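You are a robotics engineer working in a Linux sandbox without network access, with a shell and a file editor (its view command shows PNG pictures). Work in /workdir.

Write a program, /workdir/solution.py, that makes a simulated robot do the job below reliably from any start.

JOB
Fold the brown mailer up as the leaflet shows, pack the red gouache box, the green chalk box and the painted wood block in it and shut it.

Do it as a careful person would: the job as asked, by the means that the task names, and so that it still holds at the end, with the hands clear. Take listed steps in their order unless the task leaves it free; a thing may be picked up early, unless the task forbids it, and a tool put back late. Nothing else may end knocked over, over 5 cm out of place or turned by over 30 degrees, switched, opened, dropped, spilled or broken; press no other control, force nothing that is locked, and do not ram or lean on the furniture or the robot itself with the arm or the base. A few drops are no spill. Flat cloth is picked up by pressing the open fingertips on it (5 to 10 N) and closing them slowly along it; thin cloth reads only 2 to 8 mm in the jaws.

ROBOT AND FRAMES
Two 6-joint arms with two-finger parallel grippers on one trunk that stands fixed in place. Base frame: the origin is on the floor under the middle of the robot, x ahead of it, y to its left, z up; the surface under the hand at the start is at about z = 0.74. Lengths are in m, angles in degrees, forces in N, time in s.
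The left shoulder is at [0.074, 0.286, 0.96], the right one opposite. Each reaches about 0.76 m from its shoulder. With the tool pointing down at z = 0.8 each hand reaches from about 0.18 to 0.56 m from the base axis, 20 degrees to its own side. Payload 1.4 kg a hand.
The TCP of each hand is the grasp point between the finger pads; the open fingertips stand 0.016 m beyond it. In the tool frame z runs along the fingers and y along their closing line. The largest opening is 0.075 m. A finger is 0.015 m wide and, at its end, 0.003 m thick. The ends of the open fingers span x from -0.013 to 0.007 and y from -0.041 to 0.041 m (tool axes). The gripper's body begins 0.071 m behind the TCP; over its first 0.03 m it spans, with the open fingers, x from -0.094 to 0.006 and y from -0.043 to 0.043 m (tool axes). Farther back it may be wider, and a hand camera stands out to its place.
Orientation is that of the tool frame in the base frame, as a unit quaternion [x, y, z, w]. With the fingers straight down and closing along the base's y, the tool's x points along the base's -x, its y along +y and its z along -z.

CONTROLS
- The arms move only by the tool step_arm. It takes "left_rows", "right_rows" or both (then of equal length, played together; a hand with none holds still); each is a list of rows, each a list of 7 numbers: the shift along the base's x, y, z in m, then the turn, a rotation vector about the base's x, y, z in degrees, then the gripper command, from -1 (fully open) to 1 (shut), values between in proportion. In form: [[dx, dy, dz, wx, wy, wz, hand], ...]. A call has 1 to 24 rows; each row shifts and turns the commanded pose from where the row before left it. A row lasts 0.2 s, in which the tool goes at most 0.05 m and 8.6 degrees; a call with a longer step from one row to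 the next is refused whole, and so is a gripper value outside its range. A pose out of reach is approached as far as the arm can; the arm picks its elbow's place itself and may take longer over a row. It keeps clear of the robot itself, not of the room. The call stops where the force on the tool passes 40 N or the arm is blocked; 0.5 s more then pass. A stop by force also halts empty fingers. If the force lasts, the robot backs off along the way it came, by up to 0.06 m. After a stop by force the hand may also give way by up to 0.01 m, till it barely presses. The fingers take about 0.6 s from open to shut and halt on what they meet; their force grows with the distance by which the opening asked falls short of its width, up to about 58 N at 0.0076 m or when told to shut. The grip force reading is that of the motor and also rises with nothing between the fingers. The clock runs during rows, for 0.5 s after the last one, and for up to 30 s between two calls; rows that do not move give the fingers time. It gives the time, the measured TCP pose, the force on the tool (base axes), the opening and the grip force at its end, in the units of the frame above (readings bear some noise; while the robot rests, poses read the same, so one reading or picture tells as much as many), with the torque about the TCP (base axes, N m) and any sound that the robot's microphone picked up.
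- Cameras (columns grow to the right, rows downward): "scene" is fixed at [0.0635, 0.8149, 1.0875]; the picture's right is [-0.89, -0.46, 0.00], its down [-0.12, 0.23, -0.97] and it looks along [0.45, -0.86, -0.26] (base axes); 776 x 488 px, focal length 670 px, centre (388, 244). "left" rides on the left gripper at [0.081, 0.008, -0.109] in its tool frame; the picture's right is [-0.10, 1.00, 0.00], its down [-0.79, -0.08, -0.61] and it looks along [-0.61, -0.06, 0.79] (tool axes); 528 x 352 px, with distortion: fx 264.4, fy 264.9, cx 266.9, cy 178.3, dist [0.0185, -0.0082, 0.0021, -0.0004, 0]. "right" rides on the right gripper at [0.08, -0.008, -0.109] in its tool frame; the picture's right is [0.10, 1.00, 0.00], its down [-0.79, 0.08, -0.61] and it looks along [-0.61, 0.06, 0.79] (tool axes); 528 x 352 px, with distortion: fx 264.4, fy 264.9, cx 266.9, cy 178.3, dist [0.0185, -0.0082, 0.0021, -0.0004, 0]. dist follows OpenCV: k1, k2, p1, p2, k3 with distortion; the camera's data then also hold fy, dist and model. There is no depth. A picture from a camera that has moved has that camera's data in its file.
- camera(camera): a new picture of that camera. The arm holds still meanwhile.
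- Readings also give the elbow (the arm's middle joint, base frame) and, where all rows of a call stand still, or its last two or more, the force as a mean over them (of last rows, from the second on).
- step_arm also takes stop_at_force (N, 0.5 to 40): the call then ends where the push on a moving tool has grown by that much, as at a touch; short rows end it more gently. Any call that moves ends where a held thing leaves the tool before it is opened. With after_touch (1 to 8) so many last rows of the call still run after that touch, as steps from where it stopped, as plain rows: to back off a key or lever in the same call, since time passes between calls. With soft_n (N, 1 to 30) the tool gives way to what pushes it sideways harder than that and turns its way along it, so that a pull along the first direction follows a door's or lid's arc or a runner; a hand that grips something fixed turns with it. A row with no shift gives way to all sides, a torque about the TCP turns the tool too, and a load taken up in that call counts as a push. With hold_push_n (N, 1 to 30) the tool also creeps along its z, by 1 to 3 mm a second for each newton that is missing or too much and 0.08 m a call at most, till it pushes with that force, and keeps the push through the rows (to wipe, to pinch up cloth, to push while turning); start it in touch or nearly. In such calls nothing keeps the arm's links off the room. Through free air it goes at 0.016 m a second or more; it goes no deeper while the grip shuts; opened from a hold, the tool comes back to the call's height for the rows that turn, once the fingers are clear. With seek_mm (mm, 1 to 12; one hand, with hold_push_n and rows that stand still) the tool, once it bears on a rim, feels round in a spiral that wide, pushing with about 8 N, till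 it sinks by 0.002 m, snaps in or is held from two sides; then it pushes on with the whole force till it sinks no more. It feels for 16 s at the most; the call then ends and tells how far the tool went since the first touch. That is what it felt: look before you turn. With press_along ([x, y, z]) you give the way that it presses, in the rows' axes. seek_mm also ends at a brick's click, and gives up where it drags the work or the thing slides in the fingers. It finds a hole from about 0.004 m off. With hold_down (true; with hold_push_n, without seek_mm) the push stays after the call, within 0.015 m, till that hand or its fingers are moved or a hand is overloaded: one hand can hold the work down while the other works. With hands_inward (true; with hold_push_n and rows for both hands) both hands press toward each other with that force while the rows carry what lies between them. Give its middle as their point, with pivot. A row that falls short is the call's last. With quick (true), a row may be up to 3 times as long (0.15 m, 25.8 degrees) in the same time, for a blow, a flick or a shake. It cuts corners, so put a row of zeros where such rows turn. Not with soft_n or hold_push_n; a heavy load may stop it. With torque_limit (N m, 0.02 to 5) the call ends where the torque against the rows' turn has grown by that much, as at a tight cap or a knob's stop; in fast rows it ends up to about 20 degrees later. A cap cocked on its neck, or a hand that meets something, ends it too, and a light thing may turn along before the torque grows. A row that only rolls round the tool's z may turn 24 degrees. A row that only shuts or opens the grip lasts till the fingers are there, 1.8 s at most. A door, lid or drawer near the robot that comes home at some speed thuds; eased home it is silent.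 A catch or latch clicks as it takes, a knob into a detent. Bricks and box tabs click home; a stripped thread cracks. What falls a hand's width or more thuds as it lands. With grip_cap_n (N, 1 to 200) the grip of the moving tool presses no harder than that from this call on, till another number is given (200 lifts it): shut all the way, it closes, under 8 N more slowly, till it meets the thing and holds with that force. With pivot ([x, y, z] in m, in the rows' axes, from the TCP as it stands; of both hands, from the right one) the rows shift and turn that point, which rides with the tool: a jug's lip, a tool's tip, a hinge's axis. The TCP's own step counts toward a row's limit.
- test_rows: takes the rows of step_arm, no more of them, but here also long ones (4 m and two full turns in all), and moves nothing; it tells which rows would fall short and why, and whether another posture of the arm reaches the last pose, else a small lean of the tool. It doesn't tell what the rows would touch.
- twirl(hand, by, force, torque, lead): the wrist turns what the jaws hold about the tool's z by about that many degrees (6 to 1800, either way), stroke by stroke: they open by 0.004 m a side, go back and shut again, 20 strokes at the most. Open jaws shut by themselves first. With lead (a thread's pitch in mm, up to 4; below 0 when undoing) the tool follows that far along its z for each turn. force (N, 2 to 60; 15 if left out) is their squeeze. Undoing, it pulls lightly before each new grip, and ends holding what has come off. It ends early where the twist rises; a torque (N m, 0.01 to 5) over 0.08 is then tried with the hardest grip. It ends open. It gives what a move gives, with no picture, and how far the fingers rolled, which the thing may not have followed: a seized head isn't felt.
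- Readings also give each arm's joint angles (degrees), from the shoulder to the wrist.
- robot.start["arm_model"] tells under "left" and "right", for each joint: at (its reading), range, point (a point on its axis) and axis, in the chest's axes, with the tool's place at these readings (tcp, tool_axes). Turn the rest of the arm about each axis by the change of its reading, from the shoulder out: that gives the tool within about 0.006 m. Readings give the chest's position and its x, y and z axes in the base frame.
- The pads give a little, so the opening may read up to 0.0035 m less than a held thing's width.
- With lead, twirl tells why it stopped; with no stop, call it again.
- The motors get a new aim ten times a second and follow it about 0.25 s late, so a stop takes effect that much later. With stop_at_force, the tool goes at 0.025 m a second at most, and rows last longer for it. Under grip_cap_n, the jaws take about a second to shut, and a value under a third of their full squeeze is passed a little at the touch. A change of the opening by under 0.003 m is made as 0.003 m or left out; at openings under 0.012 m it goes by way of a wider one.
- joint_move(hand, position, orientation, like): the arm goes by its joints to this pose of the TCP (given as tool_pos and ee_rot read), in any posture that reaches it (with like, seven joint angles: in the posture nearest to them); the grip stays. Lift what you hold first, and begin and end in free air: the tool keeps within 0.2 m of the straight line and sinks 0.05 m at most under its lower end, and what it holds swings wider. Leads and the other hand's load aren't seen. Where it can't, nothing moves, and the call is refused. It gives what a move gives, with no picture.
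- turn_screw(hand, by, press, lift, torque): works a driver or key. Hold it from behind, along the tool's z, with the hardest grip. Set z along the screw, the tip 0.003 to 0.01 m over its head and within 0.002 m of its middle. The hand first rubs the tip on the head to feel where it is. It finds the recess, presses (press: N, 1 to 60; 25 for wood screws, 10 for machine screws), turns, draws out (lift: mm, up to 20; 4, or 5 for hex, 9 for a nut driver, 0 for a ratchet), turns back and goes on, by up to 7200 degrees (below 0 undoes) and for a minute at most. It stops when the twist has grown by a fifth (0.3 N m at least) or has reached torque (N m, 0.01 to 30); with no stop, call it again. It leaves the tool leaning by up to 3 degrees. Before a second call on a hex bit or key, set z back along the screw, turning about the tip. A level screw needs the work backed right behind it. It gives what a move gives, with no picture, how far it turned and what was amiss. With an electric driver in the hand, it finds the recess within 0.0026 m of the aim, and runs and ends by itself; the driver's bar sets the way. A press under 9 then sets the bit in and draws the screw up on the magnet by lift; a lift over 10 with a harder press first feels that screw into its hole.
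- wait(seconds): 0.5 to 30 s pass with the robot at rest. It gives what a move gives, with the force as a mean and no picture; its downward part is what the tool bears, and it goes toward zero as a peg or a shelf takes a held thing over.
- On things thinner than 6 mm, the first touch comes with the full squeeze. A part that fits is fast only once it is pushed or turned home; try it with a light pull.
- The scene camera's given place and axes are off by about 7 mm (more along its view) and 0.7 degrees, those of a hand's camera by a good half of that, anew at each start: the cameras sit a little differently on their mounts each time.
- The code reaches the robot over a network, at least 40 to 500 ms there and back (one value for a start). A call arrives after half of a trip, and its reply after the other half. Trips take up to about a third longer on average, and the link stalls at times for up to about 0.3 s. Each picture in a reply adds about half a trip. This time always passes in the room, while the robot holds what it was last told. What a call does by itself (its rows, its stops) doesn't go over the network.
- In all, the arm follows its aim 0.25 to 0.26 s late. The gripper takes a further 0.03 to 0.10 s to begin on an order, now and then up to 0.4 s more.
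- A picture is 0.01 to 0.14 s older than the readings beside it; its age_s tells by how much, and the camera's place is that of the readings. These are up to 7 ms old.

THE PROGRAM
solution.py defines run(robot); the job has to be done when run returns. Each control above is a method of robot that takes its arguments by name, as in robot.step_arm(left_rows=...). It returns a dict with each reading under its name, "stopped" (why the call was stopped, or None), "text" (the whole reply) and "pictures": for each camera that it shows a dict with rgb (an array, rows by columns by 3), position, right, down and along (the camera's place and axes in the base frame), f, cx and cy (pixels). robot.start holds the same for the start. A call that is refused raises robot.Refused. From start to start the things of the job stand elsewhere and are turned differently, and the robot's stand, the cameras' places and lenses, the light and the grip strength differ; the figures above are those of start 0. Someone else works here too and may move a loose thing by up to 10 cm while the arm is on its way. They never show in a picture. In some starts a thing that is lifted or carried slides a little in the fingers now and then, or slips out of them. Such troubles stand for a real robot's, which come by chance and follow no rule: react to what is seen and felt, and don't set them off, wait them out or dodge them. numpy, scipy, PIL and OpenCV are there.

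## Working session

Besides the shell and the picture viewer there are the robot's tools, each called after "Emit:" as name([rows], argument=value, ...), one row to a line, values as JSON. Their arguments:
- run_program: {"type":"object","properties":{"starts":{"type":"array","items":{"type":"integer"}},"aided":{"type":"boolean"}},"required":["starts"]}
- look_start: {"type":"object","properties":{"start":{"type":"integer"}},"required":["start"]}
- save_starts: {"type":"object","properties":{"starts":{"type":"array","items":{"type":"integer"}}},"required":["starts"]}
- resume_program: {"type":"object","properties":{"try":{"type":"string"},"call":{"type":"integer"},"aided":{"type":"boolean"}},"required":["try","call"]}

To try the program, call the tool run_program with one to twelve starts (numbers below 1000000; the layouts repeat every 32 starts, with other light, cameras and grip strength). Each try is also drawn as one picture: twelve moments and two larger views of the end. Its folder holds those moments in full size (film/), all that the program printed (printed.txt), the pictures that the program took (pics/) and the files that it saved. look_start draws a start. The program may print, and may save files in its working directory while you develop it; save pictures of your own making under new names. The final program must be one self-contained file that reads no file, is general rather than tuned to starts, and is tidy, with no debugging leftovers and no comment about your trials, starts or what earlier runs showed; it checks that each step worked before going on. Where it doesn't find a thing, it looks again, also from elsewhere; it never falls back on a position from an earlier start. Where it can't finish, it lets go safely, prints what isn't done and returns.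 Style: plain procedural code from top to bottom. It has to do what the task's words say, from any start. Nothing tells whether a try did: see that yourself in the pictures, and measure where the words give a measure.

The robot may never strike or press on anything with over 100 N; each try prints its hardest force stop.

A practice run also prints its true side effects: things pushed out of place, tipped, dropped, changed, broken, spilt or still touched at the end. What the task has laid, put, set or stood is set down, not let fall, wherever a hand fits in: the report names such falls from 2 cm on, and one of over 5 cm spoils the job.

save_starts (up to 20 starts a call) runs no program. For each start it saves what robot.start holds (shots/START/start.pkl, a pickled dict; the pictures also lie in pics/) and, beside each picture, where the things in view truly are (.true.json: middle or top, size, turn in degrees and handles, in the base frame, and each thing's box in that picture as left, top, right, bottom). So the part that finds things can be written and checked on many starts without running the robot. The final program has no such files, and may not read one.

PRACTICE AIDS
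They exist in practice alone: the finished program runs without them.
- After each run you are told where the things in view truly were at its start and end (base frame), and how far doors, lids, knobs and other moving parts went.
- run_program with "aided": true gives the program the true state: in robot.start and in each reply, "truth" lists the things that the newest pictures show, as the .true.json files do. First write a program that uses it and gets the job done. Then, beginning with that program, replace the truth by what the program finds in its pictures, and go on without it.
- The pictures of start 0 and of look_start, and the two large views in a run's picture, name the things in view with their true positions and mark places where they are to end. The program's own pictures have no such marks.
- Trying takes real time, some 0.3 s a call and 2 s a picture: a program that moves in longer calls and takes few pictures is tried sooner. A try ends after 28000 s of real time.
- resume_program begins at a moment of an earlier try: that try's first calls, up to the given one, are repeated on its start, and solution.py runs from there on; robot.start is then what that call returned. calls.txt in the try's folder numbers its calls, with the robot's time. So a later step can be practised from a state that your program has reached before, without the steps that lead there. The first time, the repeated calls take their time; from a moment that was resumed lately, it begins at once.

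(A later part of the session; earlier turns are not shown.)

```bash
cd /workdir && cat vision.py && cat devrun.py && cat solution.py
```

```text
import cv2
from scipy.ndimage import map_coordinates
from scipy.optimize import least_squares
from motion import *

CARD = 3.0
BACKLASH = np.array([0.15, 0.07, 0, 0.1, 0.1, 0.15])
FINGER = np.array([(6.5, 6.5, -9), (6.5, 3.0, 16), (6.5, 0.5, 16), (-5, 0.5, 16), (-19, 1.1, 4)])
MAP_CORNER, MAP_CELL, MAP_SIZE = np.array([0.0, -700]), 3.0, (300, 500)


def mirrored(half):
    return half + [(-u, v) for u, v in half[::-1]]


def mailer_panels():
    """name: parent, a point of the crease, its axis, outline. In the flat blank u runs along the front wall and v towards the lid."""
    panels = {'base': (None, (0, 0), (1, 0), mirrored([(90.7, -56.5), (90.7, 56.5)])),
              'front': ('base', (0, -56.5), (-1, 0), mirrored([(88.5, -125.2), (88.5, -56.5)])),
              'back': ('base', (0, 56.5), (1, 0), mirrored([(88.5, 56.5), (88.5, 125.7)])),
              'lid': ('back', (0, 125.7), (1, 0), mirrored([(81, 125.7), (81, 235.3)])),
              'tuck': ('lid', (0, 235.3), (1, 0), mirrored([(77, 235.3), (77, 277), (74.5, 288), (66, 296), (55, 299)]))}
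    ear = [(87.4, 60), (141, 61), (141, 107), (118, 121), (87.4, 123)]
    for side in (1, -1):
        for name, parent, crease, outline in [
                ('front ear', 'front', 87.4, [(u, -v) for u, v in ear]), ('back ear', 'back', 87.4, ear),
                ('outer', 'base', 90.7, [(90.7, -57.7), (159.8, -57.7), (159.8, 57.7), (90.7, 57.7)]),
                ('top', ('outer', side), 159.8, [(159.8, -57.7), (166.7, -53.5), (166.7, 53.5), (159.8, 57.7)]),
                ('inner', ('top', side), 166.7, [(166.7, -53.5), (235, -50.6), (235, -40), (237.5, -38), (237.5, -20), (235, -18),
                                                 (235, 18), (237.5, 20), (237.5, 38), (235, 40), (235, 50.6), (166.7, 53.5)]),
                ('wing', 'lid', 79.7, [(79.7, 128), (99.5, 132.7), (109, 138.3), (118.3, 146.2), (130.4, 159.3), (142, 175.5), (142, 208), (79.7, 230)])]:
            panels[name, side] = (parent, (side * crease, 0), (0, -side), [(side * u, v) for u, v in outline])
    return panels


def along_edges(corners, spacing, shortest=0):
    points, directions = [], []
    for a, b in zip(corners, corners[1:]):
        length = np.linalg.norm(b - a)
        if length > shortest:
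            count = max(1, int(length / spacing))
            points += [a + (b - a) * (i + 0.5) / count for i in range(count)]
            directions += [(b - a) / length] * count
    return np.array(points), np.array(directions)


def panel_edges():
    """For points along all panel edges: the panel's number, the point, the edge's direction and the way out of the panel."""
    parts = []
    for i, corners in enumerate(CORNERS):
        points, directions = along_edges(np.vstack([corners, corners[:1]]), 5, shortest=10)
        outward = np.cross(directions, [0, 0, 1])
        outward *= np.sign(((points - corners.mean(0)) * outward).sum())
        parts.append((np.full(len(points), i), points, directions, outward))
    return [np.concatenate(part) for part in zip(*parts)]


PANELS = mailer_panels()
CORNERS = [np.c_[outline, np.zeros(len(outline))] for *_, outline in PANELS.values()]
EDGES = panel_edges()


def panel_frames(pose, folds):
    """Rotations and shifts that take each panel from the flat blank to its place in the room."""
    frames = {None: (rot_z(pose[2]), np.array([pose[0], pose[1], TABLE + CARD / 2]))}
    for name, (parent, point, axis, _) in PANELS.items():
        rot, shift = frames[parent]
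        folded = rot @ turn_matrix(np.multiply([*axis, 0], folds[name])) if folds.get(name) else rot
        frames[name] = folded, shift + (rot - folded) @ [*point, 0]
    return [np.array(part[1:]) for part in zip(*frames.values())]


def placed(frames, panel, points):
    return np.einsum('nij,nj->ni', frames[0][panel], points) + frames[1][panel]


def given_camera(shot):
    return 1000 * np.array(shot['position']), turn_matrix(turn_vector(np.array([shot['right'], shot['down'], shot['along']]).T))


def start_arm(hand):
    pos, rot = read_pose(hand)
    eye, axes = given_camera(state['reply']['pictures'][HANDS[hand]])
    mount = rot.T @ (eye - pos), rot.T @ axes
    state[hand] = dict(offsets=np.zeros(6), shift=np.zeros(3), mount=mount, given_mount=mount)
    start_from_readings(hand)


def picture_from(hand, shot):
    arm = state[hand]
    eye, axes = given_camera(shot)
    rot = axes @ arm['given_mount'][1].T
    joints = inverse(hand, eye - rot @ arm['given_mount'][0], rot)[0] - BACKLASH * arm['heading']
    rgb = cv2.GaussianBlur(shot['rgb'].astype(np.float32), (0, 0), 0.7)
    warmth = (rgb[..., 0] - rgb[..., 1]) / (rgb.sum(2) + 20)
    blueness = (rgb[..., 2] - rgb[..., 1]) / (rgb.sum(2) + 20)
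    if 'table_colour' not in arm:
        lit = rgb.mean(2) > 70
        green = lit & (warmth + blueness < np.percentile((warmth + blueness)[lit], 8) + 0.04)
        arm['table_colour'] = np.median(warmth[green]), np.median(blueness[green])
    return dict(hand=hand, joints=joints, gap=read_gap(hand), rgb=rgb,
                warmth=(warmth - arm['table_colour'][0]) / 0.105, blueness=(blueness - arm['table_colour'][1]) / 0.105,
                lens=(shot['f'], shot.get('fy', shot['f']), shot['cx'], shot['cy'], *shot.get('dist', [0] * 5)))


def take_picture(hand):
    return picture_from(hand, state['robot'].camera(camera=HANDS[hand])['pictures'][HANDS[hand]])


def mounted(mount, change):
    return mount[0] + change[3:6], turn_matrix(change[:3]) @ mount[1]


def camera_of(picture, arm=None):
    arm = arm or state[picture['hand']]
    pos, rot = forward(picture['hand'], picture['joints'] + arm['offsets'])
    return pos + arm['shift'] + rot @ arm['mount'][0], rot @ arm['mount'][1], picture['lens']


def project(camera, points):
    pos, axes, (fx, fy, cx, cy, k1, k2, p1, p2, _) = camera
    local = (points - pos) @ axes
    depth = np.maximum(local[..., 2], 1)
    x, y = local[..., 0] / depth, local[..., 1] / depth
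    r = np.minimum(x * x + y * y, 2.5)
    bend = 1 + k1 * r + k2 * r * r
    x, y = x * bend + 2 * p1 * x * y + p2 * (r + 2 * x * x), y * bend + p1 * (r + 2 * y * y) + 2 * p2 * x * y
    return np.stack([fx * x + cx, fy * y + cy], -1)


def sample(image, pixels):
    return map_coordinates(image, [pixels[..., 1], pixels[..., 0]], order=1, cval=np.nan)


def across(camera, points, directions, outward):
    """Pixels of points on edges, and there the picture's unit normals to the edges."""
    pixels = project(camera, points)
    normals = (project(camera, points + directions) - pixels)[:, ::-1] * [1, -1]
    normals /= np.linalg.norm(normals, axis=1, keepdims=True) + 1e-9
    return pixels, normals * np.sign(((project(camera, points + outward) - pixels) * normals).sum(1, keepdims=True))


def profiles(image, pixels, normals, reach):
    return sample(image, pixels[:, None] + np.arange(-reach - 3, reach + 3.1, 0.5)[:, None] * normals[:, None])


def steepest(values, allowed, reach):
    """Place and height of the steepest allowed rise in each profile."""
    rise = np.nan_to_num(values[:, 8:-4] - values[:, 4:-8])
    best = (rise * allowed).argmax(1).clip(1, rise.shape[1] - 2)
    rows = np.arange(len(best))
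    a, b, c = rise[rows, best - 1], rise[rows, best], rise[rows, best + 1]
    return (best + np.clip((c - a) / (2 * (2 * b - a - c) + 1e-9), -1, 1)) / 2 - reach, b * allowed[rows, best]


def misses(camera, points, pixels, normals):
    return ((project(camera, points) - pixels) * normals).sum(1)


def find_finger_edges(picture, mount, reach):
    parts = []
    for side in (1, -1):
        points, directions = along_edges((FINGER + [0, picture['gap'] / 2, 0]) * [1, side, 1], 2.5)
        parts.append((points, directions, (points - [0, side * (picture['gap'] / 2 + 3), -15]) / 20))
    points, directions, outward = [np.vstack(part) for part in zip(*parts)]
    pixels, normals = across((*mount, picture['lens']), points, directions, outward)
    values = profiles(picture['rgb'].mean(2), pixels, normals, reach)
    shift, height = steepest(values, (values[:, :-12] < 85) & (values[:, 12:] > 1.6 * values[:, :-12]), reach)
    return points[height > 15], (pixels + shift[:, None] * normals)[height > 15], normals[height > 15]


def silhouette(camera, frames, shape):
    mask = np.zeros(shape, np.uint8)
    for corners, rot, shift in zip(CORNERS, *frames):
        slab = np.vstack([corners + [0, 0, CARD / 2], corners - [0, 0, CARD / 2]]) @ rot.T + shift
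        cv2.fillConvexPoly(mask, cv2.convexHull(np.int32(8 * project(camera, slab).clip(-3000, 3000))), 1, shift=3)
    return mask


def find_outline(picture, camera, frames, reach):
    """Where the mailer's outline really stands out against the table: panel, point on it, pixel, normal."""
    panel, points, directions, outward = EDGES
    turned = (frames[0], 0 * frames[1])
    directions, outward = placed(turned, panel, directions), placed(turned, panel, outward)
    middle = placed(frames, panel, points)
    pixels, normals = across(camera, middle, directions, outward)
    face = np.sign(((project(camera, middle + frames[0][panel, :, 2]) - pixels) * normals).sum(1))
    points = points + np.outer(face, [0, 0, CARD / 2])
    pixels = project(camera, placed(frames, panel, points))
    covered = silhouette(camera, frames, picture['warmth'].shape).astype(np.float32)
    clear = sample(covered, pixels + 2.5 * normals) + sample(covered, pixels + 5 * normals) < 0.1
    values = -profiles(picture['warmth'], pixels[clear], normals[clear], reach)
    shift, height = steepest(values, (values[:, :-12] < -0.65) & (values[:, 12:] > -0.35), reach)
    found = np.flatnonzero(clear)[height > 0.3]
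    return panel[found], points[found], pixels[found] + shift[height > 0.3, None] * normals[found], normals[found]


def map_points(up=0):
    cells = np.moveaxis(np.indices(MAP_SIZE), 0, -1) * MAP_CELL + MAP_CORNER
    return np.dstack([cells, np.full(MAP_SIZE, TABLE + up)])


def map_mask(polygons):
    mask = np.zeros(MAP_SIZE, np.uint8)
    for corners in polygons:
        cv2.fillPoly(mask, [np.int32(8 * (corners[:, :2] - MAP_CORNER)[:, ::-1] / MAP_CELL)], 1, shift=3)
    return mask


def footprint(pose, folds={}):
    return map_mask([corners @ rot.T + shift for corners, rot, shift in zip(CORNERS, *panel_frames(pose, folds))])


def search_blank(picture):
    """Best match of the flat blank in one picture: score (1 is perfect) and pose."""
    pixels = project(camera_of(picture), map_points())
    warmth, light = sample(picture['warmth'], pixels), sample(picture['rgb'].mean(2), pixels)
    seen = np.float32(1.0 * ((abs(warmth - 1) < 0.45) & (light > 55)) - ((warmth < 0.3) & (light > 55)))
    half, middle, best = 110, np.array(MAP_SIZE) // 2, (-1, None)
    seen = np.pad(seen, half)
    for yaw in range(-180, 180, 4):
        inside = footprint([*(MAP_CORNER + middle * MAP_CELL), yaw])[middle[0] - half:middle[0] + half + 1, middle[1] - half:middle[1] + half + 1]
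        inner, rim = inside - cv2.erode(inside, np.ones((17, 17))), cv2.dilate(inside, np.ones((17, 17))) - inside
        template = np.float32(inner / inner.sum() + inside / inside.sum() - 2.0 * rim / rim.sum()) / 4
        _, score, _, (j, i) = cv2.minMaxLoc(cv2.matchTemplate(seen, template, cv2.TM_CCORR))
        if score > best[0]:
            best = score, np.array([*(MAP_CORNER + MAP_CELL * np.array([i, j])), yaw])
    return best


def calibrate(views, pose):
    """Fits both arms' joint offsets and places, their cameras' mounts and the blank's pose. views: a picture and a first guess of the pose in it."""
    def arms_of(x):
        return {hand: dict(offsets=own[:6], shift=own[12:], mount=mounted(state[hand]['given_mount'], own[6:12]))
                for hand, own in zip(HANDS, np.split(x[3:], 2))}

    def residuals(x):
        frames, arms, parts = panel_frames(x[:3], {}), arms_of(x), [x[3:] / np.tile(np.repeat([3, 3.5, 0.3, 3.5, 8], 3), 2)]
        for picture, (panel, points, *found), fingers in zip(pictures, outlines, finger_edges):
            arm = arms[picture['hand']]
            parts.append(0.3 * misses(camera_of(picture, arm), placed(frames, panel, points), *found))
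            parts.append(0.5 * misses((*arm['mount'], picture['lens']), *fingers))
        for picture in pictures[-2:]:
            arm = arms[picture['hand']]
            parts.append((forward(picture['hand'], picture['joints'] + arm['offsets'])[0] + arm['shift'] - forward(picture['hand'], picture['joints'])[0]) / 8)
        return np.concatenate(parts)

    x = np.r_[pose, np.zeros(30)]
    for reach, count in [(14, 2), (9, 2), (16, None), (9, None), (5, None), (3, None)]:
        pictures, arms = [picture for picture, _ in views[:count]], arms_of(x)
        outlines = [find_outline(picture, camera_of(picture, arms[picture['hand']]), panel_frames(guess if reach == 14 else x[:3], {}), reach)
                    for picture, guess in views[:count]]
        finger_edges = [find_finger_edges(picture, arms[picture['hand']]['mount'], reach) for picture in pictures]
        x = least_squares(residuals, x, loss='soft_l1', f_scale=max(reach / 8, 0.6), ftol=1e-4, x_scale='jac').x
    for hand, arm in arms_of(x).items():
        state[hand].update(arm)
    frames = panel_frames(x[:3], {})
    return x, [misses(camera_of(picture), placed(frames, panel, points), *found) for picture, (panel, points, *found) in zip(pictures, outlines)]


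def fit_mailer(pictures, pose, folds, loose={}, reaches=(16, 9, 5, 3), doubt=(15, 15, 5)):
    """Refines the pose and the loose creases (name: doubt in degrees). Also gives the number of outline points that agree."""
    first = np.r_[pose, [folds.get(name, 0) for name in loose]]
    cameras = [camera_of(picture) for picture in pictures]
    frames_of = lambda x: panel_frames(x[:3], {**folds, **dict(zip(loose, x[3:]))})

    def residuals(x):
        frames = frames_of(x)
        errors = [0.3 * misses(camera, placed(frames, panel, points), *found) for camera, (panel, points, *found) in zip(cameras, outlines)]
        return np.concatenate([(x - first) / np.r_[doubt, list(loose.values())], *errors])

    x = first
    for reach in reaches:
        outlines = [find_outline(picture, camera, frames_of(x), reach) for picture, camera in zip(pictures, cameras)]
        fit = least_squares(residuals, x, loss='soft_l1', f_scale=max(reach / 16, 0.4), ftol=1e-4)
        x = fit.x
    return x[:3], {**folds, **dict(zip(loose, x[3:]))}, int((abs(fit.fun[len(x):]) < 0.75).sum())


def table_seen(pictures):
    """Map of the places at which some picture shows the bare table."""
    seen = np.zeros(MAP_SIZE, bool)
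    for picture in pictures:
        bare = (abs(picture['warmth']) < 0.4) & (abs(picture['blueness']) < 0.3) & (picture['rgb'].mean(2) > 45)
        seen |= sample(np.float32(bare), project(camera_of(picture), map_points())) > 0.9
    return seen
"""dev wrapper for the real simulator (and the stand-in)"""
import os,time,pickle,traceback,numpy as np
np.set_printoptions(precision=1,suppress=True,linewidth=200)
import steps
from steps import *
SH={'front wall':'F','back wall':'B','lid':'Lid','tuck flap':'T','left ':'l','right ':'r','front ear':'fe','back ear':'be','outer wall':'O','wall top':'t','inner wall':'I','lid wing':'W'}
def short(n):
    n=n[13:]
    for a,b in SH.items():
        if n==a or (a not in('lid',) and a in n): n=n.replace(a,b)
    return n
def truth(): return state['reply'].get('truth') or []
def true_of(name):
    for t in truth():
        if t['name']==name: return np.array([t['centre'][0]*1000,t['centre'][1]*1000,t['yaw']])
def box_truth(): return true_of('brown mailer')
def true_folds():
    o={}
    for t in truth():
        n=t['name'][13:]
        if 'now' in t and t['name'].startswith('brown mailer '):
            s=1 if n.startswith('right') else -1 if n.startswith('left') else 0; n=n.split(' ',1)[1] if s else n
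            n={'front wall':'front','back wall':'back','tuck flap':'tuck','outer wall':'outer','wall top':'top','inner wall':'inner','lid wing':'wing'}.get(n,n); o[(n,s) if s else n]=t['now']
    return o
LAST={}
def note(tag,hand=None):
    o='%3d %3.0f %-6s'%(state['robot'].ncalls,state['reply']['time'],tag); Rb=rot_z(wrap(state['box'][2],90)) if 'box' in state else np.eye(3); I=lambda v:'('+','.join('%d'%round(x) for x in v)+')'
    for h in ([hand] if hand in(1,-1) else list(HANDS) if hand==2 else []):
        p,R=read_tip(h); a=state[h]['aim']; m=np.array([1,h,1])
        o+=' %s e%s w%.0f F%s g%.0f'%(HANDS[h][0],I((p-a['at'])@Rb*m),np.linalg.norm(turn_vector(R@a['rot'].T)),I(reading(h,'contact_force')@Rb*m),read_gap(h))
    for t in truth():
        if 'now' in t and abs(t['now']-LAST.get(t['name'],0))>1.5: o+=' %s=%d'%(short(t['name']),round(t['now'])); LAST[t['name']]=t['now']
    b=box_truth()
    if b is not None and 'box' in state:
        d=b-state['box']; d[2]=wrap(d[2])
        if np.abs(d-LAST.get('box',0)).max()>1: o+=' box'+I(d); LAST['box']=d
    for t in truth():
        if t['name']=='brown mailer' and t.get('tilt'): o+=' tilt%d'%t['tilt']
    if state.get('margin',99)<6: o+=' margin%d'%state['margin']
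    state['margin']=99; r=state['robot']
    o+=' '.join(getattr(r,'heard',[])); r.heard=[]
    if type(r).__name__=='Sim':
        t=r.touch; r.touch={}; g={}
        for (a,b),f in t.items():
            if f>.3 and (hand not in(1,-1) or a.startswith(HANDS[hand]) or 'finger' not in a or b not in('base',)):
                k=a[0]+a.split()[-1].replace('finger','f').split('.')[0]+'|'+(short(' '*13+b) if 'finger' not in b else b); g[k]=max(g.get(k,0),f)
        o+='  {'+' '.join('%s %.0f'%x for x in g.items())+'}'
    print(o,flush=True)
steps.note=note
class Proxy:
    def __init__(s,r,n): s.r=r; s.ncalls=n; s.heard=[]; s.Refused=r.Refused; s.start=r.start
    def call(s,name,**kw):
        o=getattr(s.r,name)(**kw); s.ncalls+=1
        s.heard+=[' ['+l[:70]+']' for l in o['text'].split('\n') if 'sound' in l.lower() or 'heard' in l or 'microphone' in l]; return o
    def step_arm(s,**k): return s.call('step_arm',**k)
    def camera(s,**k): return s.call('camera',**k)
    def wait(s,**k): return s.call('wait',**k)
    def joint_move(s,**k): return s.call('joint_move',**k)
def begin(robot,resume=None):
    state.clear(); LAST.clear()
    if resume:
        n,st=pickle.load(open('/workdir/runs/%s/%s.pkl'%resume,'rb')); state.update(st,robot=Proxy(robot,n))
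        if 'truth' in robot.start: state['reply']['truth']=robot.start['truth']
    else:
        state.update(robot=robot if type(robot).__name__=='Sim' else Proxy(robot,0),reply=robot.start)
        for h in HANDS:
            if robot.start['pictures']: start_arm(h)
            else: state[h]=dict(offsets=np.zeros(6),shift=np.zeros(3)); start_from_readings(h)
def mark(name):
    pickle.dump((state['robot'].ncalls,{k:v for k,v in state.items() if k!='robot'}),open(name+'.pkl','wb')); print('MARK',name,'call',state['robot'].ncalls,'real %.0f'%(time.time()-T0[0]))
T0=[0]
def guarded(robot,f,resume=None):
    T0[0]=time.time(); begin(robot,resume)
    try: f()
    except Exception: print(traceback.format_exc()[-900:]); mark('failed')
    finally: print('\n'*3000)
def snap(hand=None):
    return state['robot'].camera(camera=HANDS.get(hand,'scene'))
# stand-in
def local(s,exact=True):
    begin(s)
    if exact:
        for h in HANDS: state[h]['offsets']=s.off[HANDS[h]].copy(); start_from_readings(h)
        state['box']=box_truth()
def save(name):
    s=state['robot']; pickle.dump((s.snapshot(),s.vis,{k:v for k,v in state.items() if k!='robot'}),open('/workdir/states/'+name,'wb'))
def load(name):
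    from sim import Sim
    snap,vis,st=pickle.load(open('/workdir/states/'+name,'rb')); s=Sim.__new__(Sim); s.__dict__.update(snap); s.vis=vis; s.film=[]; s.hook=None; s.filmdt=None
    state.clear(); state.update(st,robot=s); return s
FAR=[(.33,-.45,0),(.5,-.45,0),(.45,.52,0)]
import sys; sys.path.insert(0,'/workdir')
from devrun import *
def go():
    hand=-1; move(1,*hold(1,10,40,40,force=15)); note('hold',1); edge=125; hinge=56.5; L=68.5
    for lean,gap,down,F,follow,pitch,spin,n in [(8,60,4,8,1,0,0,4),(8,60,4,8,0,0,0,4),(8,60,4,8,0,12,8,4),(0,0,4,8,0,0,0,4),(15,38,4,13,0,0,0,4),(8,60,12,10,0,12,8,2)]:
        k=lambda out,up,l=lean,**m: key(hand,25,out+(3 if gap==0 else 0),up,l,pitch,spin,gap=gap,finger=1,**m); print('--',lean,gap,down,F,follow,pitch,spin,n)
        arc=lambda a,f=F,**m: k(hinge+L*cos(a),L*sin(a),lean-follow*a,push=(0,-f*cos(a),-f*sin(a)),**m)
        move(hand,k(edge+10,25),k(edge+10,7,rows=2),k(edge+10,0,step=3),k(edge+10,0,push=(0,0,-2)),k(edge,0,push=(0,-3,-2),step=3),k(edge,0,push=(0,-F,-down),rows=4)); note('push',hand)
        move(hand,arc(1,rows=2),arc(14,rows=n)); note('14',hand)
        if true_folds()['front']>4: move(hand,arc(28,rows=n)); note('28',hand)
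        move(hand,arc(20,0,rows=2),k(edge+12,25,rows=2))
    note('end')
def run(robot): guarded(robot,go,('020_start15','turned'))
```

```bash
cd /workdir && cat sim.py && cat t1.py dry.py last sheet.py
```

```text
"""Home-made stand-in for the robot and the mailer, for designing motions."""
import numpy as np, mujoco, cv2, json, pickle, copy
from scipy.spatial import ConvexHull
from scipy.spatial.transform import Rotation as Rot
from dev import fk, ik, jac, Rz, R0
H=('left','right'); DT=0.001
def mirror(P): return [(-u,v) for u,v in P[::-1]]
def rect(u0,u1,v0,v1): return [(u0,v0),(u1,v0),(u1,v1),(u0,v1)]
# name: parent, pivot(u,v), axis, outline, hinge length
PAN={'base':(None,(0,0),None,rect(-90.7,90.7,-56.5,56.5),0),
 'front wall':('base',(0,-56.5),(-1,0,0),rect(-87.4,87.4,-125,-56.5),175),
 'back wall':('base',(0,56.5),(1,0,0),rect(-87.4,87.4,56.5,125.7),175),
 'lid':('back wall',(0,125.7),(1,0,0),rect(-79.7,79.7,125.7,235.3),160),
 'tuck flap':('lid',(0,235.3),(1,0,0),[(-76,235.3),(76,235.3),(76,282),(71,294),(59,299),(-59,299),(-71,294),(-76,282)],152)}
for sd,s in(('right',1),('left',-1)):
    f=(lambda P:P) if s>0 else mirror; ax=(0,-s,0)
    ear=[(87.4,60),(139,60),(141.5,62),(141.5,107),(118,122.5),(87.4,122.5)]
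    PAN[sd+' back ear']=('back wall',(87.4*s,91.7),ax,f(ear),63)
    PAN[sd+' front ear']=('front wall',(87.4*s,-91.7),ax,f([(u,-v) for u,v in ear[::-1]]),63)
    PAN[sd+' outer wall']=('base',(90.7*s,0),ax,f(rect(90.7,159.8,-57.5,57.5)),113)
    PAN[sd+' wall top']=(sd+' outer wall',(159.8*s,0),ax,f(rect(159.8,166.7,-52,52)),104)
    PAN[sd+' inner wall']=(sd+' wall top',(166.7*s,0),ax,f([(166.7,-52),(233,-51),(233,51),(166.7,52)]),104)
    PAN[sd+' lid wing']=('lid',(79.7*s,179),ax,f([(79.7,128),(100,131),(120,143),(135,160),(143,176),(143,208),(79.7,231)]),103)
ITEMS={'red gouache box':((78,46,17),(150,30,40)),'green chalk box':((72,42,16),(15,80,55)),'painted wood block':((66,50,16),(150,195,215))}
def fpiece(levels,s):
    return np.array([(x,s*y,z) for z,x0,y0,y1 in levels for x in(x0,6) for y in(y0,y1)])/1000
FING=[[(16,-5,0,2.2),(0,-24,0,4.8),(-10,-34,0,6.5)],[(-10,-34,0,6.5),(-20,-44,.3,10),(-34,-64,1,17)],[(-34,-64,1,17),(-46,-97,2,22),(-55,-97,2,24)],[(-55,-50,2,24),(-70,-50,2,24)]]
def box(c,h): return np.array([(c[0]+a*h[0],c[1]+b*h[1],c[2]+d*h[2]) for a in(-1,1) for b in(-1,1) for d in(-1,1)],float)
def cyl(a,b,r,n=8):
    a=np.array(a,float);b=np.array(b,float);d=(b-a)/np.linalg.norm(b-a);e=np.cross(d,[.3,.5,.8]);e/=np.linalg.norm(e);f=np.cross(d,e)
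    return np.array([p+r*(e*np.cos(t)+f*np.sin(t)) for p in(a,b) for t in np.arange(n)*2*np.pi/n])
def faces(V):
    h=ConvexHull(V); out={}
    for eq,s in zip(h.equations,h.simplices): out.setdefault(tuple(np.round(eq,4)),set()).update(s)
    F=[]
    for eq,ix in out.items():
        n=np.array(eq[:3]); P=V[list(ix)]; c=P.mean(0); e=P[0]-c; f=np.cross(n,e); F.append((n,P[np.argsort(np.arctan2((P-c)@f,(P-c)@e))]))
    return F
S=lambda x:' '.join('%.6g'%v for v in np.ravel(x))
CAMS={'left':([.081,.008,-.109],[[-.0995,.995,0],[-.7885,-.0789,-.6099],[-.6069,-.0607,.7925]]),'right':([.08,-.008,-.109],[[.0995,.995,0],[-.7885,.0789,-.6099],[-.6069,.0607,.7925]])}
class Refused(Exception): pass
class Sim:
    Refused=Refused
    def __init__(s,start=15,mailer=None,err=0,seed=0,mu=1.0,kc=0.8,keep=0.6,edge=None,items=None,aided=True,render=True,fric=1.0):
        rng=s.rng=np.random.default_rng(seed); st=pickle.load(open(f'/workdir/shots/{start}/start.pkl','rb')); T={}
        for c in('scene','left','right'):
            for t in json.load(open(f'/workdir/shots/{start}/pics/000_{c}.true.json'))['things']: T[t['name']]=t
        mx,my,yaw=mailer or (*T['brown mailer']['centre'][:2],T['brown mailer']['yaw'])
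        for n,(x,y,w) in zip(ITEMS,items or []): T[n]=dict(centre=[x,y],yaw=w)
        s.edge=edge or EDGE.get(start,mx-0.19); s.keep=keep; s.aided=aided; s.render=render; s.vis=[]; A=[]
        def geom(body,V,col,fr=0.5,mass=None,ct=1,ca=1,pr=0,name=''):
            n=len(A); A.append(f'<mesh name="m{n}" vertex="{S(V)}"/>'); s.vis.append((body,faces(np.array(V)),col,np.array(V)))
            return f'<geom name="{name}#{n}" type="mesh" mesh="m{n}" friction="{fr} .005 .0001" priority="{pr}" contype="{ct}" conaffinity="{ca}" mass="{mass or 0}"/>'
        W=f'<geom name="table" type="box" pos="{s.edge+.5} 0 .69" size=".5 .9 .05" friction=".6 .005 .0001"/>'; s.vis.append(('world',faces(box((s.edge+.5,0,.72),(.5,.9,.02))),(133,149,138),None))
        W+=geom('world',box((.045,0,.8615),(.105,.5,.0315)),(55,55,60),name='platform')
        lx=s.edge+.5; W+=geom('world',np.array([(lx+a,y,z) for y in(-.2,.2) for a,z in((0,.74),(.004,.74),(.17,1.02),(.174,1.02))]),(235,235,228),name='leaflet')
        I=lambda m,p=(0,0,0),i=1e-3:f'<inertial pos="{S(p)}" mass="{m}" diaginertia="{i} {i} {i}"/>'
        s.fr={}
        for h in H:
            g=1 if h=='right' else -1; ct=2 if g>0 else 4; kw=dict(ct=ct,ca=7-ct)
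            fl=np.radians([.3,1.45,1.0,1.7,1.5,1.8])*[80,80,80,10,10,10]*fric*(1+err*rng.uniform(-.2,.2,6)); s.fr[h]=fl
            J=lambda j,ax:f'<joint name="{h}{j}" axis="{S(ax)}" armature="{.032 if j<3 else .003}" damping="{5 if j<3 else 1.2}" frictionloss="{fl[j]}" solreffriction=".004 1" solimpfriction=".99 .999 .001" stiffness="{80 if j<3 else 10}" ref="{90 if j in(2,4) else 0}"/>'
            B=lambda n,p:f'<body name="{h}{n}" pos="{S(p)}" gravcomp="1">'
            W+=B(0,(.06,-.3*g,.96))+J(0,(0,0,g))+I(.3)+geom(h+'0',cyl((0,0,-.065),(0,0,.03),.04),(50,50,52),ct=0,ca=0)
            W+=B(1,(.02,0,0))+J(1,(0,1,0))+I(1.47,(0,0,.13),.01)+geom(h+'1',cyl((0,0,0),(0,0,.28),.035),(215,215,215),name=h+' upper',ct=0,ca=0)
            W+=B(2,(0,0,.264))+J(2,(0,1,0))+I(.98,(.12,0,.05),.006)+geom(h+'2',cyl((0,0,.05),(.245,0,.06),.032),(215,215,215),name=h+' fore',**kw)
            W+=B(3,(.245,0,.06))+J(3,(0,1,0))+I(.47,(.05,0,.04))+geom(h+'3',cyl((0,-.035,0),(0,.035,0),.032),(50,50,52),name=h+' wrist',**kw)+geom(h+'3',cyl((.074,0,.03),(.074,0,.095),.031),(50,50,52),name=h+' motor',**kw)
            W+=B(4,(.074,0,0))+J(4,(0,0,-g))+I(.4,(.01,0,0))+geom(h+'4',cyl((-.025,0,0),(.04,0,0),.029),(50,50,52),name=h+' wrist',**kw)
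            W+=B(5,(0,0,0))+J(5,(g,0,0))+I(.55,(.07,0,0))
            t=h+'tool'; W+=f'<body name="{t}" pos=".1663 0 -.044" xyaxes="0 0 -1 0 1 0" gravcomp="1">'
            W+=geom(t,box((-.044,0,-.078),(.05,.043,.007)),(50,50,52),name=h+' body',**kw)+geom(t,cyl((-.044,0,-.085),(-.044,0,-.128),.029),(50,50,52),name=h+' body',**kw)+geom(t,box((-.083,0,-.097),(.01,.012,.013)),(50,50,52),name=h+' body',**kw)
            n0=len(s.vis); W+=geom(t,cyl((-.02,0,-.122),(.08,-.008*g,-.122),.005,4),(50,50,52),name=h+' stalk',**kw)+geom(t,box((.089,-.008*g,-.12),(.014,.014,.014)),(50,50,52),name=h+' camera',**kw)
            s.__dict__.setdefault('own',{})[h]=(n0,n0+1)
            for k in(1,-1):
                W+=f'<body name="{h}f{k}" gravcomp="1"><joint name="{h}f{k}" type="slide" axis="0 {k} 0" armature=".3" damping="150"/>'+I(.07,(-.03,0,-.04),1e-4)+''.join(geom(f'{h}f{k}',fpiece(L,k),(45,45,48),fr=mu,pr=1,name=f'{h} finger{k}.{i}',**kw) for i,L in enumerate(FING))+'</body>'
            W+='</body>'*7
        def panel(n):
            par,pv,ax,P,L=PAN[n]; P=np.array(P,float); V=np.array([(*(p-pv),z) for p in P for z in(-1.5,1.5)])/1000; m=ConvexHull(P).volume*.45e-6
            if par: o=f'<body name="{n}" pos="{S((np.array(pv)-PAN[par][1])/1000)} 0"><joint name="{n}" axis="{S(ax)}" stiffness="{kc*L/1000}" damping="{L*2e-5}" armature="2e-5" range="-60 178"/>'
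            else: o=f'<body name="base" pos="{mx} {my} .7415" euler="0 0 {yaw}"><freejoint/>'
            return o+geom(n,V,(195,160,118),fr=.4,mass=m,name=n)+''.join(panel(c) for c in PAN if PAN[c][0]==n)+'</body>'
        W+=panel('base')
        for n,(sz,col) in ITEMS.items():
            t=T[n]; W+=f'<body name="{n}" pos="{S(t["centre"][:2])} {.74+sz[2]/2000}" euler="0 0 {t["yaw"]}"><freejoint/>'+geom(n,box((0,0,0),np.array(sz)/2000),col,mass=.05,name=n)+'</body>'
        X=''.join(f'<exclude body1="{a}" body2="{b}"/>' for sd in H for a,b in[(sd+' outer wall',sd+' inner wall'),('back wall',sd+' lid wing'),(sd+' back ear',sd+' lid wing'),(sd+' back ear','lid'),(sd+' back ear',sd+' front ear')])
        E=''.join(f'<joint joint1="{h}f1" joint2="{h}f-1" solref=".003 1" solimp=".99 .999 .001"/>' for h in H)
        s.m=m=mujoco.MjModel.from_xml_string(f'<mujoco><option timestep="{DT}" integrator="implicitfast" cone="elliptic" impratio="20" noslip_iterations="2"><flag multiccd="enable"/></option><default><geom solref=".003 1" solimp=".97 .995 .0005"/></default><asset>{"".join(A)}</asset><worldbody>{W}</worldbody><contact>{X}</contact><equality>{E}</equality></mujoco>')
        s.d=d=mujoco.MjData(m); s.qa={h:[m.joint(f'{h}{j}').qposadr[0] for j in range(6)] for h in H}
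        s.fa={h:[(m.joint(f'{h}f{k}').qposadr[0],m.joint(f'{h}f{k}').dofadr[0]) for k in(1,-1)] for h in H}
        s.cr=[n for n in PAN if n!='base']; s.ca=np.array([m.joint(n).qposadr[0] for n in s.cr]); s.cd=np.array([m.joint(n).dofadr[0] for n in s.cr])
        s.off={}; s.mount={}; s.cmd={}; s.g={}; s.gs={}; s.qc={}
        for h in H:
            s.cmd[h]=(np.array(st[h+'_tool_pos']),Rot.from_quat(st[h+'_ee_rot']).as_matrix()); q=ik(h,*s.cmd[h])[0]; s.qc[h]=q
            o=rng.normal(0,2.3,6)*[.6,.5,.7,1.2,1,1.2]; J=jac(h,ik(h,np.array([.36,.1 if h=='left' else -.1,.78]),np.diag([-1.,1,-1]))[0])[:3,:3]; Jf=jac(h,ik(h,np.array([.36,.1 if h=='left' else -.1,.78]),np.diag([-1.,1,-1]))[0])[:3]
            o[:3]-=np.degrees(np.linalg.solve(J,Jf@np.radians(o)-rng.normal(0,.003,3))); s.off[h]=o*err
            s.mount[h]=(err*rng.normal(0,.0023,3),Rot.from_rotvec(err*rng.normal(0,.25,3),degrees=True).as_matrix())
            d.qpos[s.qa[h]]=m.qpos_spring[s.qa[h]]=np.radians(q+s.off[h]); s.g[h]=-1; s.gs[h]=.075
            for a,_ in s.fa[h]: d.qpos[a]=.0375
        s.scene={k:v for k,v in st['pictures']['scene'].items() if k!='rgb'}; s.mount['scene']=(err*rng.normal(0,.004,3),Rot.from_rotvec(err*rng.normal(0,.4,3),degrees=True).as_matrix())
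        s.lock={h:False for h in H}; s.sounds=[]; s.t=0; s.queue=[]; s.film=[]; s.filmdt=None; s.touch={}; s.peak=0; s.cap={h:58 for h in H}; s.F={h:np.zeros(3) for h in H}; s.ncalls=0; s.amin=np.zeros(len(s.cr)); s.amax=np.zeros(len(s.cr)); s.hook=None
        s.gname=[m.geom(i).name.split('#')[0] for i in range(m.ngeom)]
        mujoco.mj_forward(m,d); s.run(.1); s.t=0; s.start=s.reply(); s.start['pictures']={c:s.picture(c) for c in('scene',)+H} if render else {}
    def ang(s): return dict(zip(s.cr,np.degrees(s.d.qpos[s.ca])))
    def run(s,T,target=None):
        m,d=s.m,s.d; n=int(round(T/.005)); q0=dict(s.qc); f6=np.zeros(6)
        for i in range(n):
            if target: s.qc={h:q0[h]+(target[h]-q0[h])*(i+1)/n for h in H}
            s.queue.append((dict(s.qc),dict(s.g))); qc,g=s.queue[0] if len(s.queue)<30 else s.queue.pop(0)
            for h in H:
                m.qpos_spring[s.qa[h]]=np.radians(qc[h]+s.off[h]); want=.0375*(1-g[h]) if g[h]<1 else -.008
                s.gs[h]+=np.clip(want-s.gs[h],-.000625,.000625); gap=sum(d.qpos[a] for a,_ in s.fa[h])
                f=np.clip(7600*(s.gs[h]-gap),-s.cap[h],58)+(20000*-gap if gap<0 else 0)
                for _,a in s.fa[h]: d.qfrc_applied[a]=f
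            th=d.qpos[s.ca]; r=m.qpos_spring[s.ca]; y=np.radians(17); sg=np.sign(th); A=np.abs(th); r=r*sg
            slow=np.minimum(s.keep*A,A-y); fast=np.minimum(slow,s.keep*.85*(A-y)); r=np.where((slow>r)&(A>y),r+(slow-r)*.005/3.5,r); r=np.where(A>y,np.maximum(r,fast),r); r=r*sg
            back=np.radians(31); r=np.where(r>0,np.minimum(r,np.maximum(th+back,0)),np.maximum(r,np.minimum(th-back,0))); m.qpos_spring[s.ca]=r
            s.amin=np.minimum(s.amin,th); s.amax=np.maximum(s.amax,th)
            for h in H:
                i0,i1,i2=[s.cr.index(h+x) for x in(' outer wall',' wall top',' inner wall')]; a=th[[i0,i1,i2]]
                tip=-69.1*np.cos(a[0])-6.9*np.cos(a[0]+a[1])-67*np.cos(a.sum()); z=69.1*np.sin(a[0])+6.9*np.sin(a[0]+a[1])+67*np.sin(a.sum())
                if not s.lock[h] and a.sum()>4.3 and tip<10.5 and z<5:
                    s.lock[h]=True; s.sounds.append('click')
                    for k in(i0,i1,i2): j=m.joint(s.cr[k]); j.stiffness[0]=3; m.dof_damping[s.cd[k]]=.02
                if s.lock[h]: m.qpos_spring[s.ca[[i0,i1,i2]]]=np.pi/2
            mujoco.mj_step(m,d,5); s.t+=.005
            if i%4==0:
                F={h:np.zeros(3) for h in H}
                for k in range(d.ncon):
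                    c=d.contact[k]; a,b=s.gname[c.geom1],s.gname[c.geom2]
                    ra,rb=[x.split()[-1].startswith(('finger','body','camera','stalk','wrist','motor','fore')) for x in(a,b)]
                    if ra or rb or 'leaflet' in(a,b) or 'platform' in(a,b):
                        mujoco.mj_contactForce(m,d,k,f6); f=c.frame.reshape(3,3).T@f6[:3]
                        if ra: F[a.split()[0]]-=f
                        if rb: F[b.split()[0]]+=f
                        key=(a,b) if ra else (b,a); s.touch[key]=max(s.touch.get(key,0),f6[0])
                s.F=F; s.peak=max(s.peak,*[np.linalg.norm(f) for f in F.values()])
            if s.filmdt and s.t>=len(s.film)*s.filmdt+s.film0: s.film.append((s.t,d.xpos.copy(),d.xmat.copy(),s.ang()))
    def record(s,dt): s.film=[]; s.filmdt=dt; s.film0=s.t
    def q(s,h): return np.degrees(s.d.qpos[s.qa[h]])-s.off[h]
    def gap(s,h): return max(0,sum(s.d.qpos[a] for a,_ in s.fa[h]))
    def truth(s):
        out=[]
        for n,b in[('brown mailer','base')]+[(n,n) for n in ITEMS]:
            b=s.d.body(b); R=b.xmat.reshape(3,3); out.append(dict(name=n,centre=b.xpos.tolist(),yaw=round(float(np.degrees(np.arctan2(R[1,0],R[0,0]))),1),tilt=round(float(np.degrees(np.arccos(min(1,R[2,2]))))),size=list(np.array(ITEMS.get(n,[(181,113,3)])[0])/1000)))
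        return out+[dict(name='brown mailer '+n,now=round(float(a),1)) for n,a in s.ang().items()]
    def reply(s,stopped=None,note=''):
        r=dict(stopped=stopped,time=round(s.t,1),pictures={},text='time: %.1f'%s.t+note+(''.join('\nsound: '+x for x in s.sounds))); s.sounds=[]
        for h in H:
            q=s.q(h); p,R=fk(h,q); r.update({h+'_tool_pos':np.round(p,4).tolist(),h+'_ee_rot':np.round(Rot.from_matrix(R).as_quat(),3).tolist(),h+'_contact_force':np.round(s.F[h],1).tolist(),h+'_finger_gap':round(s.gap(h),4),h+'_gripper_force':round(max(0,-s.d.qfrc_applied[s.fa[h][0][1]]),1),h+'_joint angles':np.round(np.insert(q,2,0),1).tolist()})
        if s.aided: r['truth']=s.truth()
        s.ncalls+=1
        if s.hook: s.hook(s)
        return r
    def step_arm(s,left_rows=None,right_rows=None,grip_cap_n=None,stop_at_force=None):
        rows={h:v for h,v in zip(H,(left_rows,right_rows)) if v}; n=len(next(iter(rows.values()))); assert 1<=n<=24 and all(len(v)==n for v in rows.values())
        for h,v in rows.items():
            if grip_cap_n: s.cap[h]=min(58,grip_cap_n)
            for x in v:
                if np.linalg.norm(x[:3])>.05 or np.linalg.norm(x[3:6])>8.6 or abs(x[6])>1: raise Refused('row too long')
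        s.run(.1); note=''
        for i in range(n):
            tg=dict(s.qc)
            for h,v in rows.items():
                x=v[i]; c=(s.cmd[h][0]+x[:3],Rot.from_rotvec(x[3:6],degrees=True).as_matrix()@s.cmd[h][1]); q,mg=ik(h,*c)
                if mg<0: note+=f'\n{h} hand out of reach, approached as far as the arm can: row {i+1} {q}'; continue
                s.cmd[h]=c; tg[h]=q; s.g[h]=x[6]
            s.run(.2,tg)
            if note: break
        s.run(.5); return s.reply(note=note)
    def wait(s,seconds): s.run(seconds); return s.reply()
    def camera(s,camera):
        s.run(.1); r=dict(stopped=None,text='taken',pictures={camera:s.picture(camera) if s.render else None}); s.ncalls+=1
        if s.aided: r['truth']=s.truth()
        return r
    def picture(s,c):
        dp,dR=s.mount[c]
        if c=='scene':
            cam=dict(s.scene); A=dR@np.array([cam['right'],cam['down'],cam['along']]).T; p=cam['position']+dp; size=(776,488); skip=()
        else:
            pc,Ac=map(np.array,CAMS[c]); p,R=fk(c,s.q(c)); A=R@Ac.T
            cam=dict(position=p+R@pc,right=A[:,0],down=A[:,1],along=A[:,2],f=264.4,fy=264.4,cx=266.9,cy=178.3,dist=np.zeros(5),age_s=.03)
            p,R=fk(c,s.q(c)+s.off[c]); p=p+R@(pc+dp); A=R@dR@Ac.T; size=(528,352); skip=s.own[c]
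        im=s.draw(p,A,cam['f']*2,(cam['cx']*2+.5,cam['cy']*2+.5),(size[0]*2,size[1]*2),skip=skip)
        im=cv2.GaussianBlur(cv2.resize(im,size,interpolation=cv2.INTER_AREA),(0,0),.6)+s.rng.normal(0,2.5,(size[1],size[0],3))
        cam['rgb']=np.clip(im,0,255).astype('u1'); return cam
    def draw(s,p,A,f,c,size,xs=None,skip=(),outline=False):
        xp,xm=xs or (s.d.xpos,s.d.xmat); im=np.full((size[1],size[0],3),(170,165,160),'f4'); Z=np.zeros((size[1],size[0]),'f4'); light=np.array([-.35,.45,.82])
        X=((np.arange(size[0])-c[0])/f).astype('f4'); Y=((np.arange(size[1])-c[1])/f).astype('f4')
        for k,(b,F,col,_) in enumerate(s.vis):
            if k in skip: continue
            i=s.m.body(b).id; R=xm[i].reshape(3,3); Rc=A.T@R; t=A.T@(xp[i]-p)
            for n,P in F:
                Q=P@Rc.T+t; nc=Rc@n; dd=nc@Q[0]
                if dd>-1e-6 or Q[:,2].max()<.02: continue
                if Q[:,2].min()<.02:
                    L=[]
                    for a,e in zip(Q,np.roll(Q,-1,0)):
                        if a[2]>=.02: L.append(a)
                        if (a[2]>=.02)!=(e[2]>=.02): L.append(a+(e-a)*(.02-a[2])/(e[2]-a[2]))
                    Q=np.array(L)
                g=Q[:,:2]/Q[:,2:]*f+c; x0,y0=np.maximum(np.floor(g.min(0)).astype(int),0); x1,y1=np.minimum(np.ceil(g.max(0)).astype(int)+1,size)
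                if x1<=x0 or y1<=y0: continue
                mk=np.zeros((y1-y0,x1-x0),'u1'); pts=np.round((g-(x0,y0))*16).astype('i4'); cv2.fillConvexPoly(mk,pts,1,shift=4)
                if outline: cv2.polylines(mk,[pts],True,2,shift=4)
                w=np.minimum((nc[0]*X[None,x0:x1]+nc[1]*Y[y0:y1,None]+nc[2])/dd,1/Q[:,2].min()); ok=(mk>0)&(w>Z[y0:y1,x0:x1]); Z[y0:y1,x0:x1][ok]=w[ok]
                sh=.55+.2*(R@n)[2]+.3*max(0,(R@n)@light); sh*=.45 if b in PAN and abs(n[2])<.5 else 1
                cc=np.array(col)*sh*(2.2 if outline and col[0]<60 and b not in ITEMS else 1)
                if outline and b.startswith('left') and b not in PAN: cc=cc*(.8,.9,1.35)
                im[y0:y1,x0:x1][ok]=cc
                if outline: im[y0:y1,x0:x1][ok&(mk==2)]=cc*.6
        return im
    def view(s,az=200,el=30,dist=.6,at=None,size=(400,320),xs=None):
        at=(xs[0] if xs else s.d.xpos)[s.m.body('base').id]+[0,0,.06] if at is None else np.array(at); a,e=np.radians([az,el]); z=-np.array([np.cos(a)*np.cos(e),np.sin(a)*np.cos(e),np.sin(e)]); x=np.cross(z,[0,0,1]); x/=np.linalg.norm(x)
        return np.clip(s.draw(at-z*dist,np.c_[x,np.cross(z,x),z],size[0]*1.45,(size[0]/2,size[1]/2),size,xs,skip=(1,),outline=True),0,255).astype('u1')[...,::-1].copy()
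    def sheet(s,name='v/f.png',n=12,cols=4,t0=None,t1=None,**kw):
        F=[f for f in s.film if (t0 is None or f[0]>=t0) and (t1 is None or f[0]<=t1)]; ims=[]
        for i in np.linspace(0,len(F)-1,n).round().astype(int):
            t,xp,xm,a=F[i]; im=s.view(xs=(xp,xm),**kw); cv2.putText(im,'%.1f'%t,(4,16),0,.55,(0,0,255),2); ims.append(im)
        cv2.imwrite('/workdir/'+name,np.vstack([np.hstack(ims[i:i+cols]) for i in range(0,n,cols)]))
    def touched(s,least=.05):
        t=s.touch; s.touch={}; p=s.peak; s.peak=0; return 'peak %.0f '%p+'; '.join(f'{a}|{b} {f:.1f}' for (a,b),f in t.items() if f>least)
    def snapshot(s): return copy.deepcopy({k:v for k,v in s.__dict__.items() if k not in('vis','film','hook')})
    def restore(s,snap): s.__dict__.update(copy.deepcopy(snap))
EDGE={0:.28,1:.25,4:.16,6:.15,9:.29,11:.14,13:.2,17:.19,20:.245,22:.3,27:.25,29:.12,15:.235}
from devrun import *
from sim import Sim
s=Sim(15,mailer=(.40,-.05,0),items=FAR,render=False); local(s)
try:
    front_wall(-1); save('front'); s.record(.5); back_wall(1); save('back')
except Trouble as e: print(e)
s.sheet(az=175,el=15,dist=.8,at=(.4,.05,.85),t0=s.t-27)
"""run solution.py on the stand-in through the same wrapper"""
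import sys,os,runpy,io,contextlib; sys.path.insert(0,'/workdir')
from sim import Sim
class W:
    def __init__(s,r): s.r=r
    def __getattr__(s,n): return getattr(s.r,n)
os.makedirs('/tmp/dry',exist_ok=True); os.chdir('/tmp/dry'); b=io.StringIO()
with contextlib.redirect_stdout(b): runpy.run_path('/workdir/solution.py')['run'](W(Sim(int(sys.argv[1]),err=1)))
print(b.getvalue().strip())
#!/bin/bash
d=$(ls -d /workdir/runs/* | sort | tail -1); echo $d; grep -v '^\s*$' $d/printed.txt | cut -c1-${1:-260}
import sys,glob,cv2,numpy as np
d=sorted(glob.glob('/workdir/runs/*'))[-1] if len(sys.argv)<2 or sys.argv[1]=='-' else glob.glob('/workdir/runs/'+sys.argv[1]+'*')[0]
fs=[f for f in sorted(glob.glob(d+'/pics/*.png')) if '/000_' not in f]
if len(sys.argv)>2: fs=[f for f in fs if any(k in f.split('/')[-1] for k in sys.argv[2:])]
ims=[]
for f in fs:
    im=cv2.imread(f)
    im=cv2.resize(im,(528,352),interpolation=cv2.INTER_AREA) if im.shape[1]!=528 else im
    cv2.putText(im,f.split('/')[-1][:-4],(4,16),0,0.55,(0,255,255),2); ims.append(im)
n=min(3,len(ims))
while len(ims)%n: ims.append(0*ims[0])
cv2.imwrite('/workdir/v/s.png',np.vstack([np.hstack(ims[i:i+n]) for i in range(0,len(ims),n)]))
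```

View /workdir/start0/pics/000_scene.png

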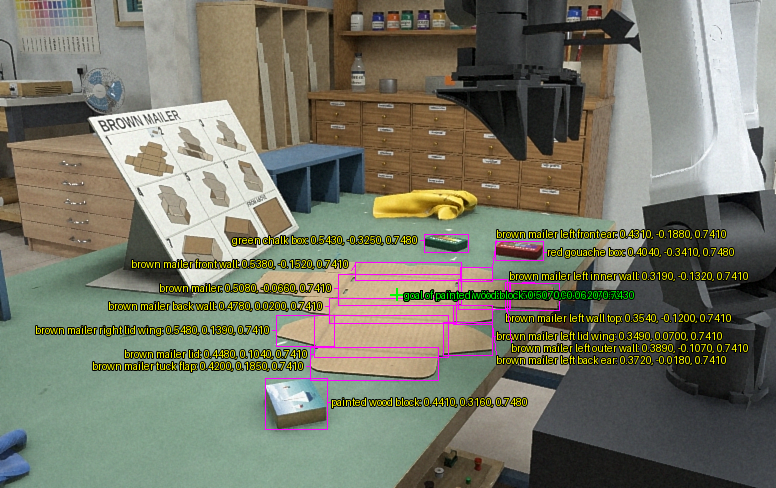

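```bash
cd /workdir
./last 200
```

```text
/workdir/runs/024_start15
 70 100 hold   l e(1,1,-4) w1 F(0,3,18) g0 box(-2,-4,0)
-- 8 60 4 8 1 0 0 4
 71 105 push   r e(-2,-3,0) w1 F(-4,9,6) g60
 72 107 14     r e(-2,-2,-7) w1 F(-3,10,-1) g60 F=8
 73 108 28     r e(-2,0,-7) w1 F(-3,10,2) g60 F=22
-- 8 60 4 8 0 0 0 4
 75 114 push   r e(0,-3,-1) w1 F(-2,9,6) g60 F=5
 76 116 14     r e(0,-3,-9) w1 F(1,7,-2) g60 F=12
 77 117 28     r e(0,1,-16) w1 F(1,8,-2) g60 F=19
-- 8 60 4 8 0 12 8 4
 79 122 push   r e(-2,-2,0) w1 F(-3,8,6) g60 F=6
 80 124 14     r e(-1,-2,-8) w0 F(1,6,-2) g60 F=13
 81 126 28     r e(-2,1,-14) w1 F(2,7,-3) g60 F=21
-- 0 0 4 8 0 0 0 4
 83 131 push   r e(-2,-2,-1) w1 F(-2,9,5) g0 F=6
 84 133 14     r e(-2,-1,-10) w1 F(1,6,-2) g0 F=12
 85 134 28     r e(-2,2,-16) w1 F(1,8,-2) g0 F=21
-- 15 38 4 13 0 0 0 4
 87 140 push   r e(0,-6,0) w2 F(-4,14,6) g39 F=6
 88 142 14     r e(0,-6,-7) w2 F(0,12,-1) g39 F=14
 89 143 28     r e(0,-1,-15) w1 F(0,11,0) g39 F=20
-- 8 60 12 10 0 12 8 2
 91 149 push   r e(-1,8,-2) w3 F(-3,10,16) g61 F=7
 92 150 14     r e(-1,-4,-7) w0 F(-1,7,-3) g61 F=14
 93 151 28     r e(-1,-1,-15) w0 F(1,8,-2) g61 F=22
 94 153 end    F=7
```

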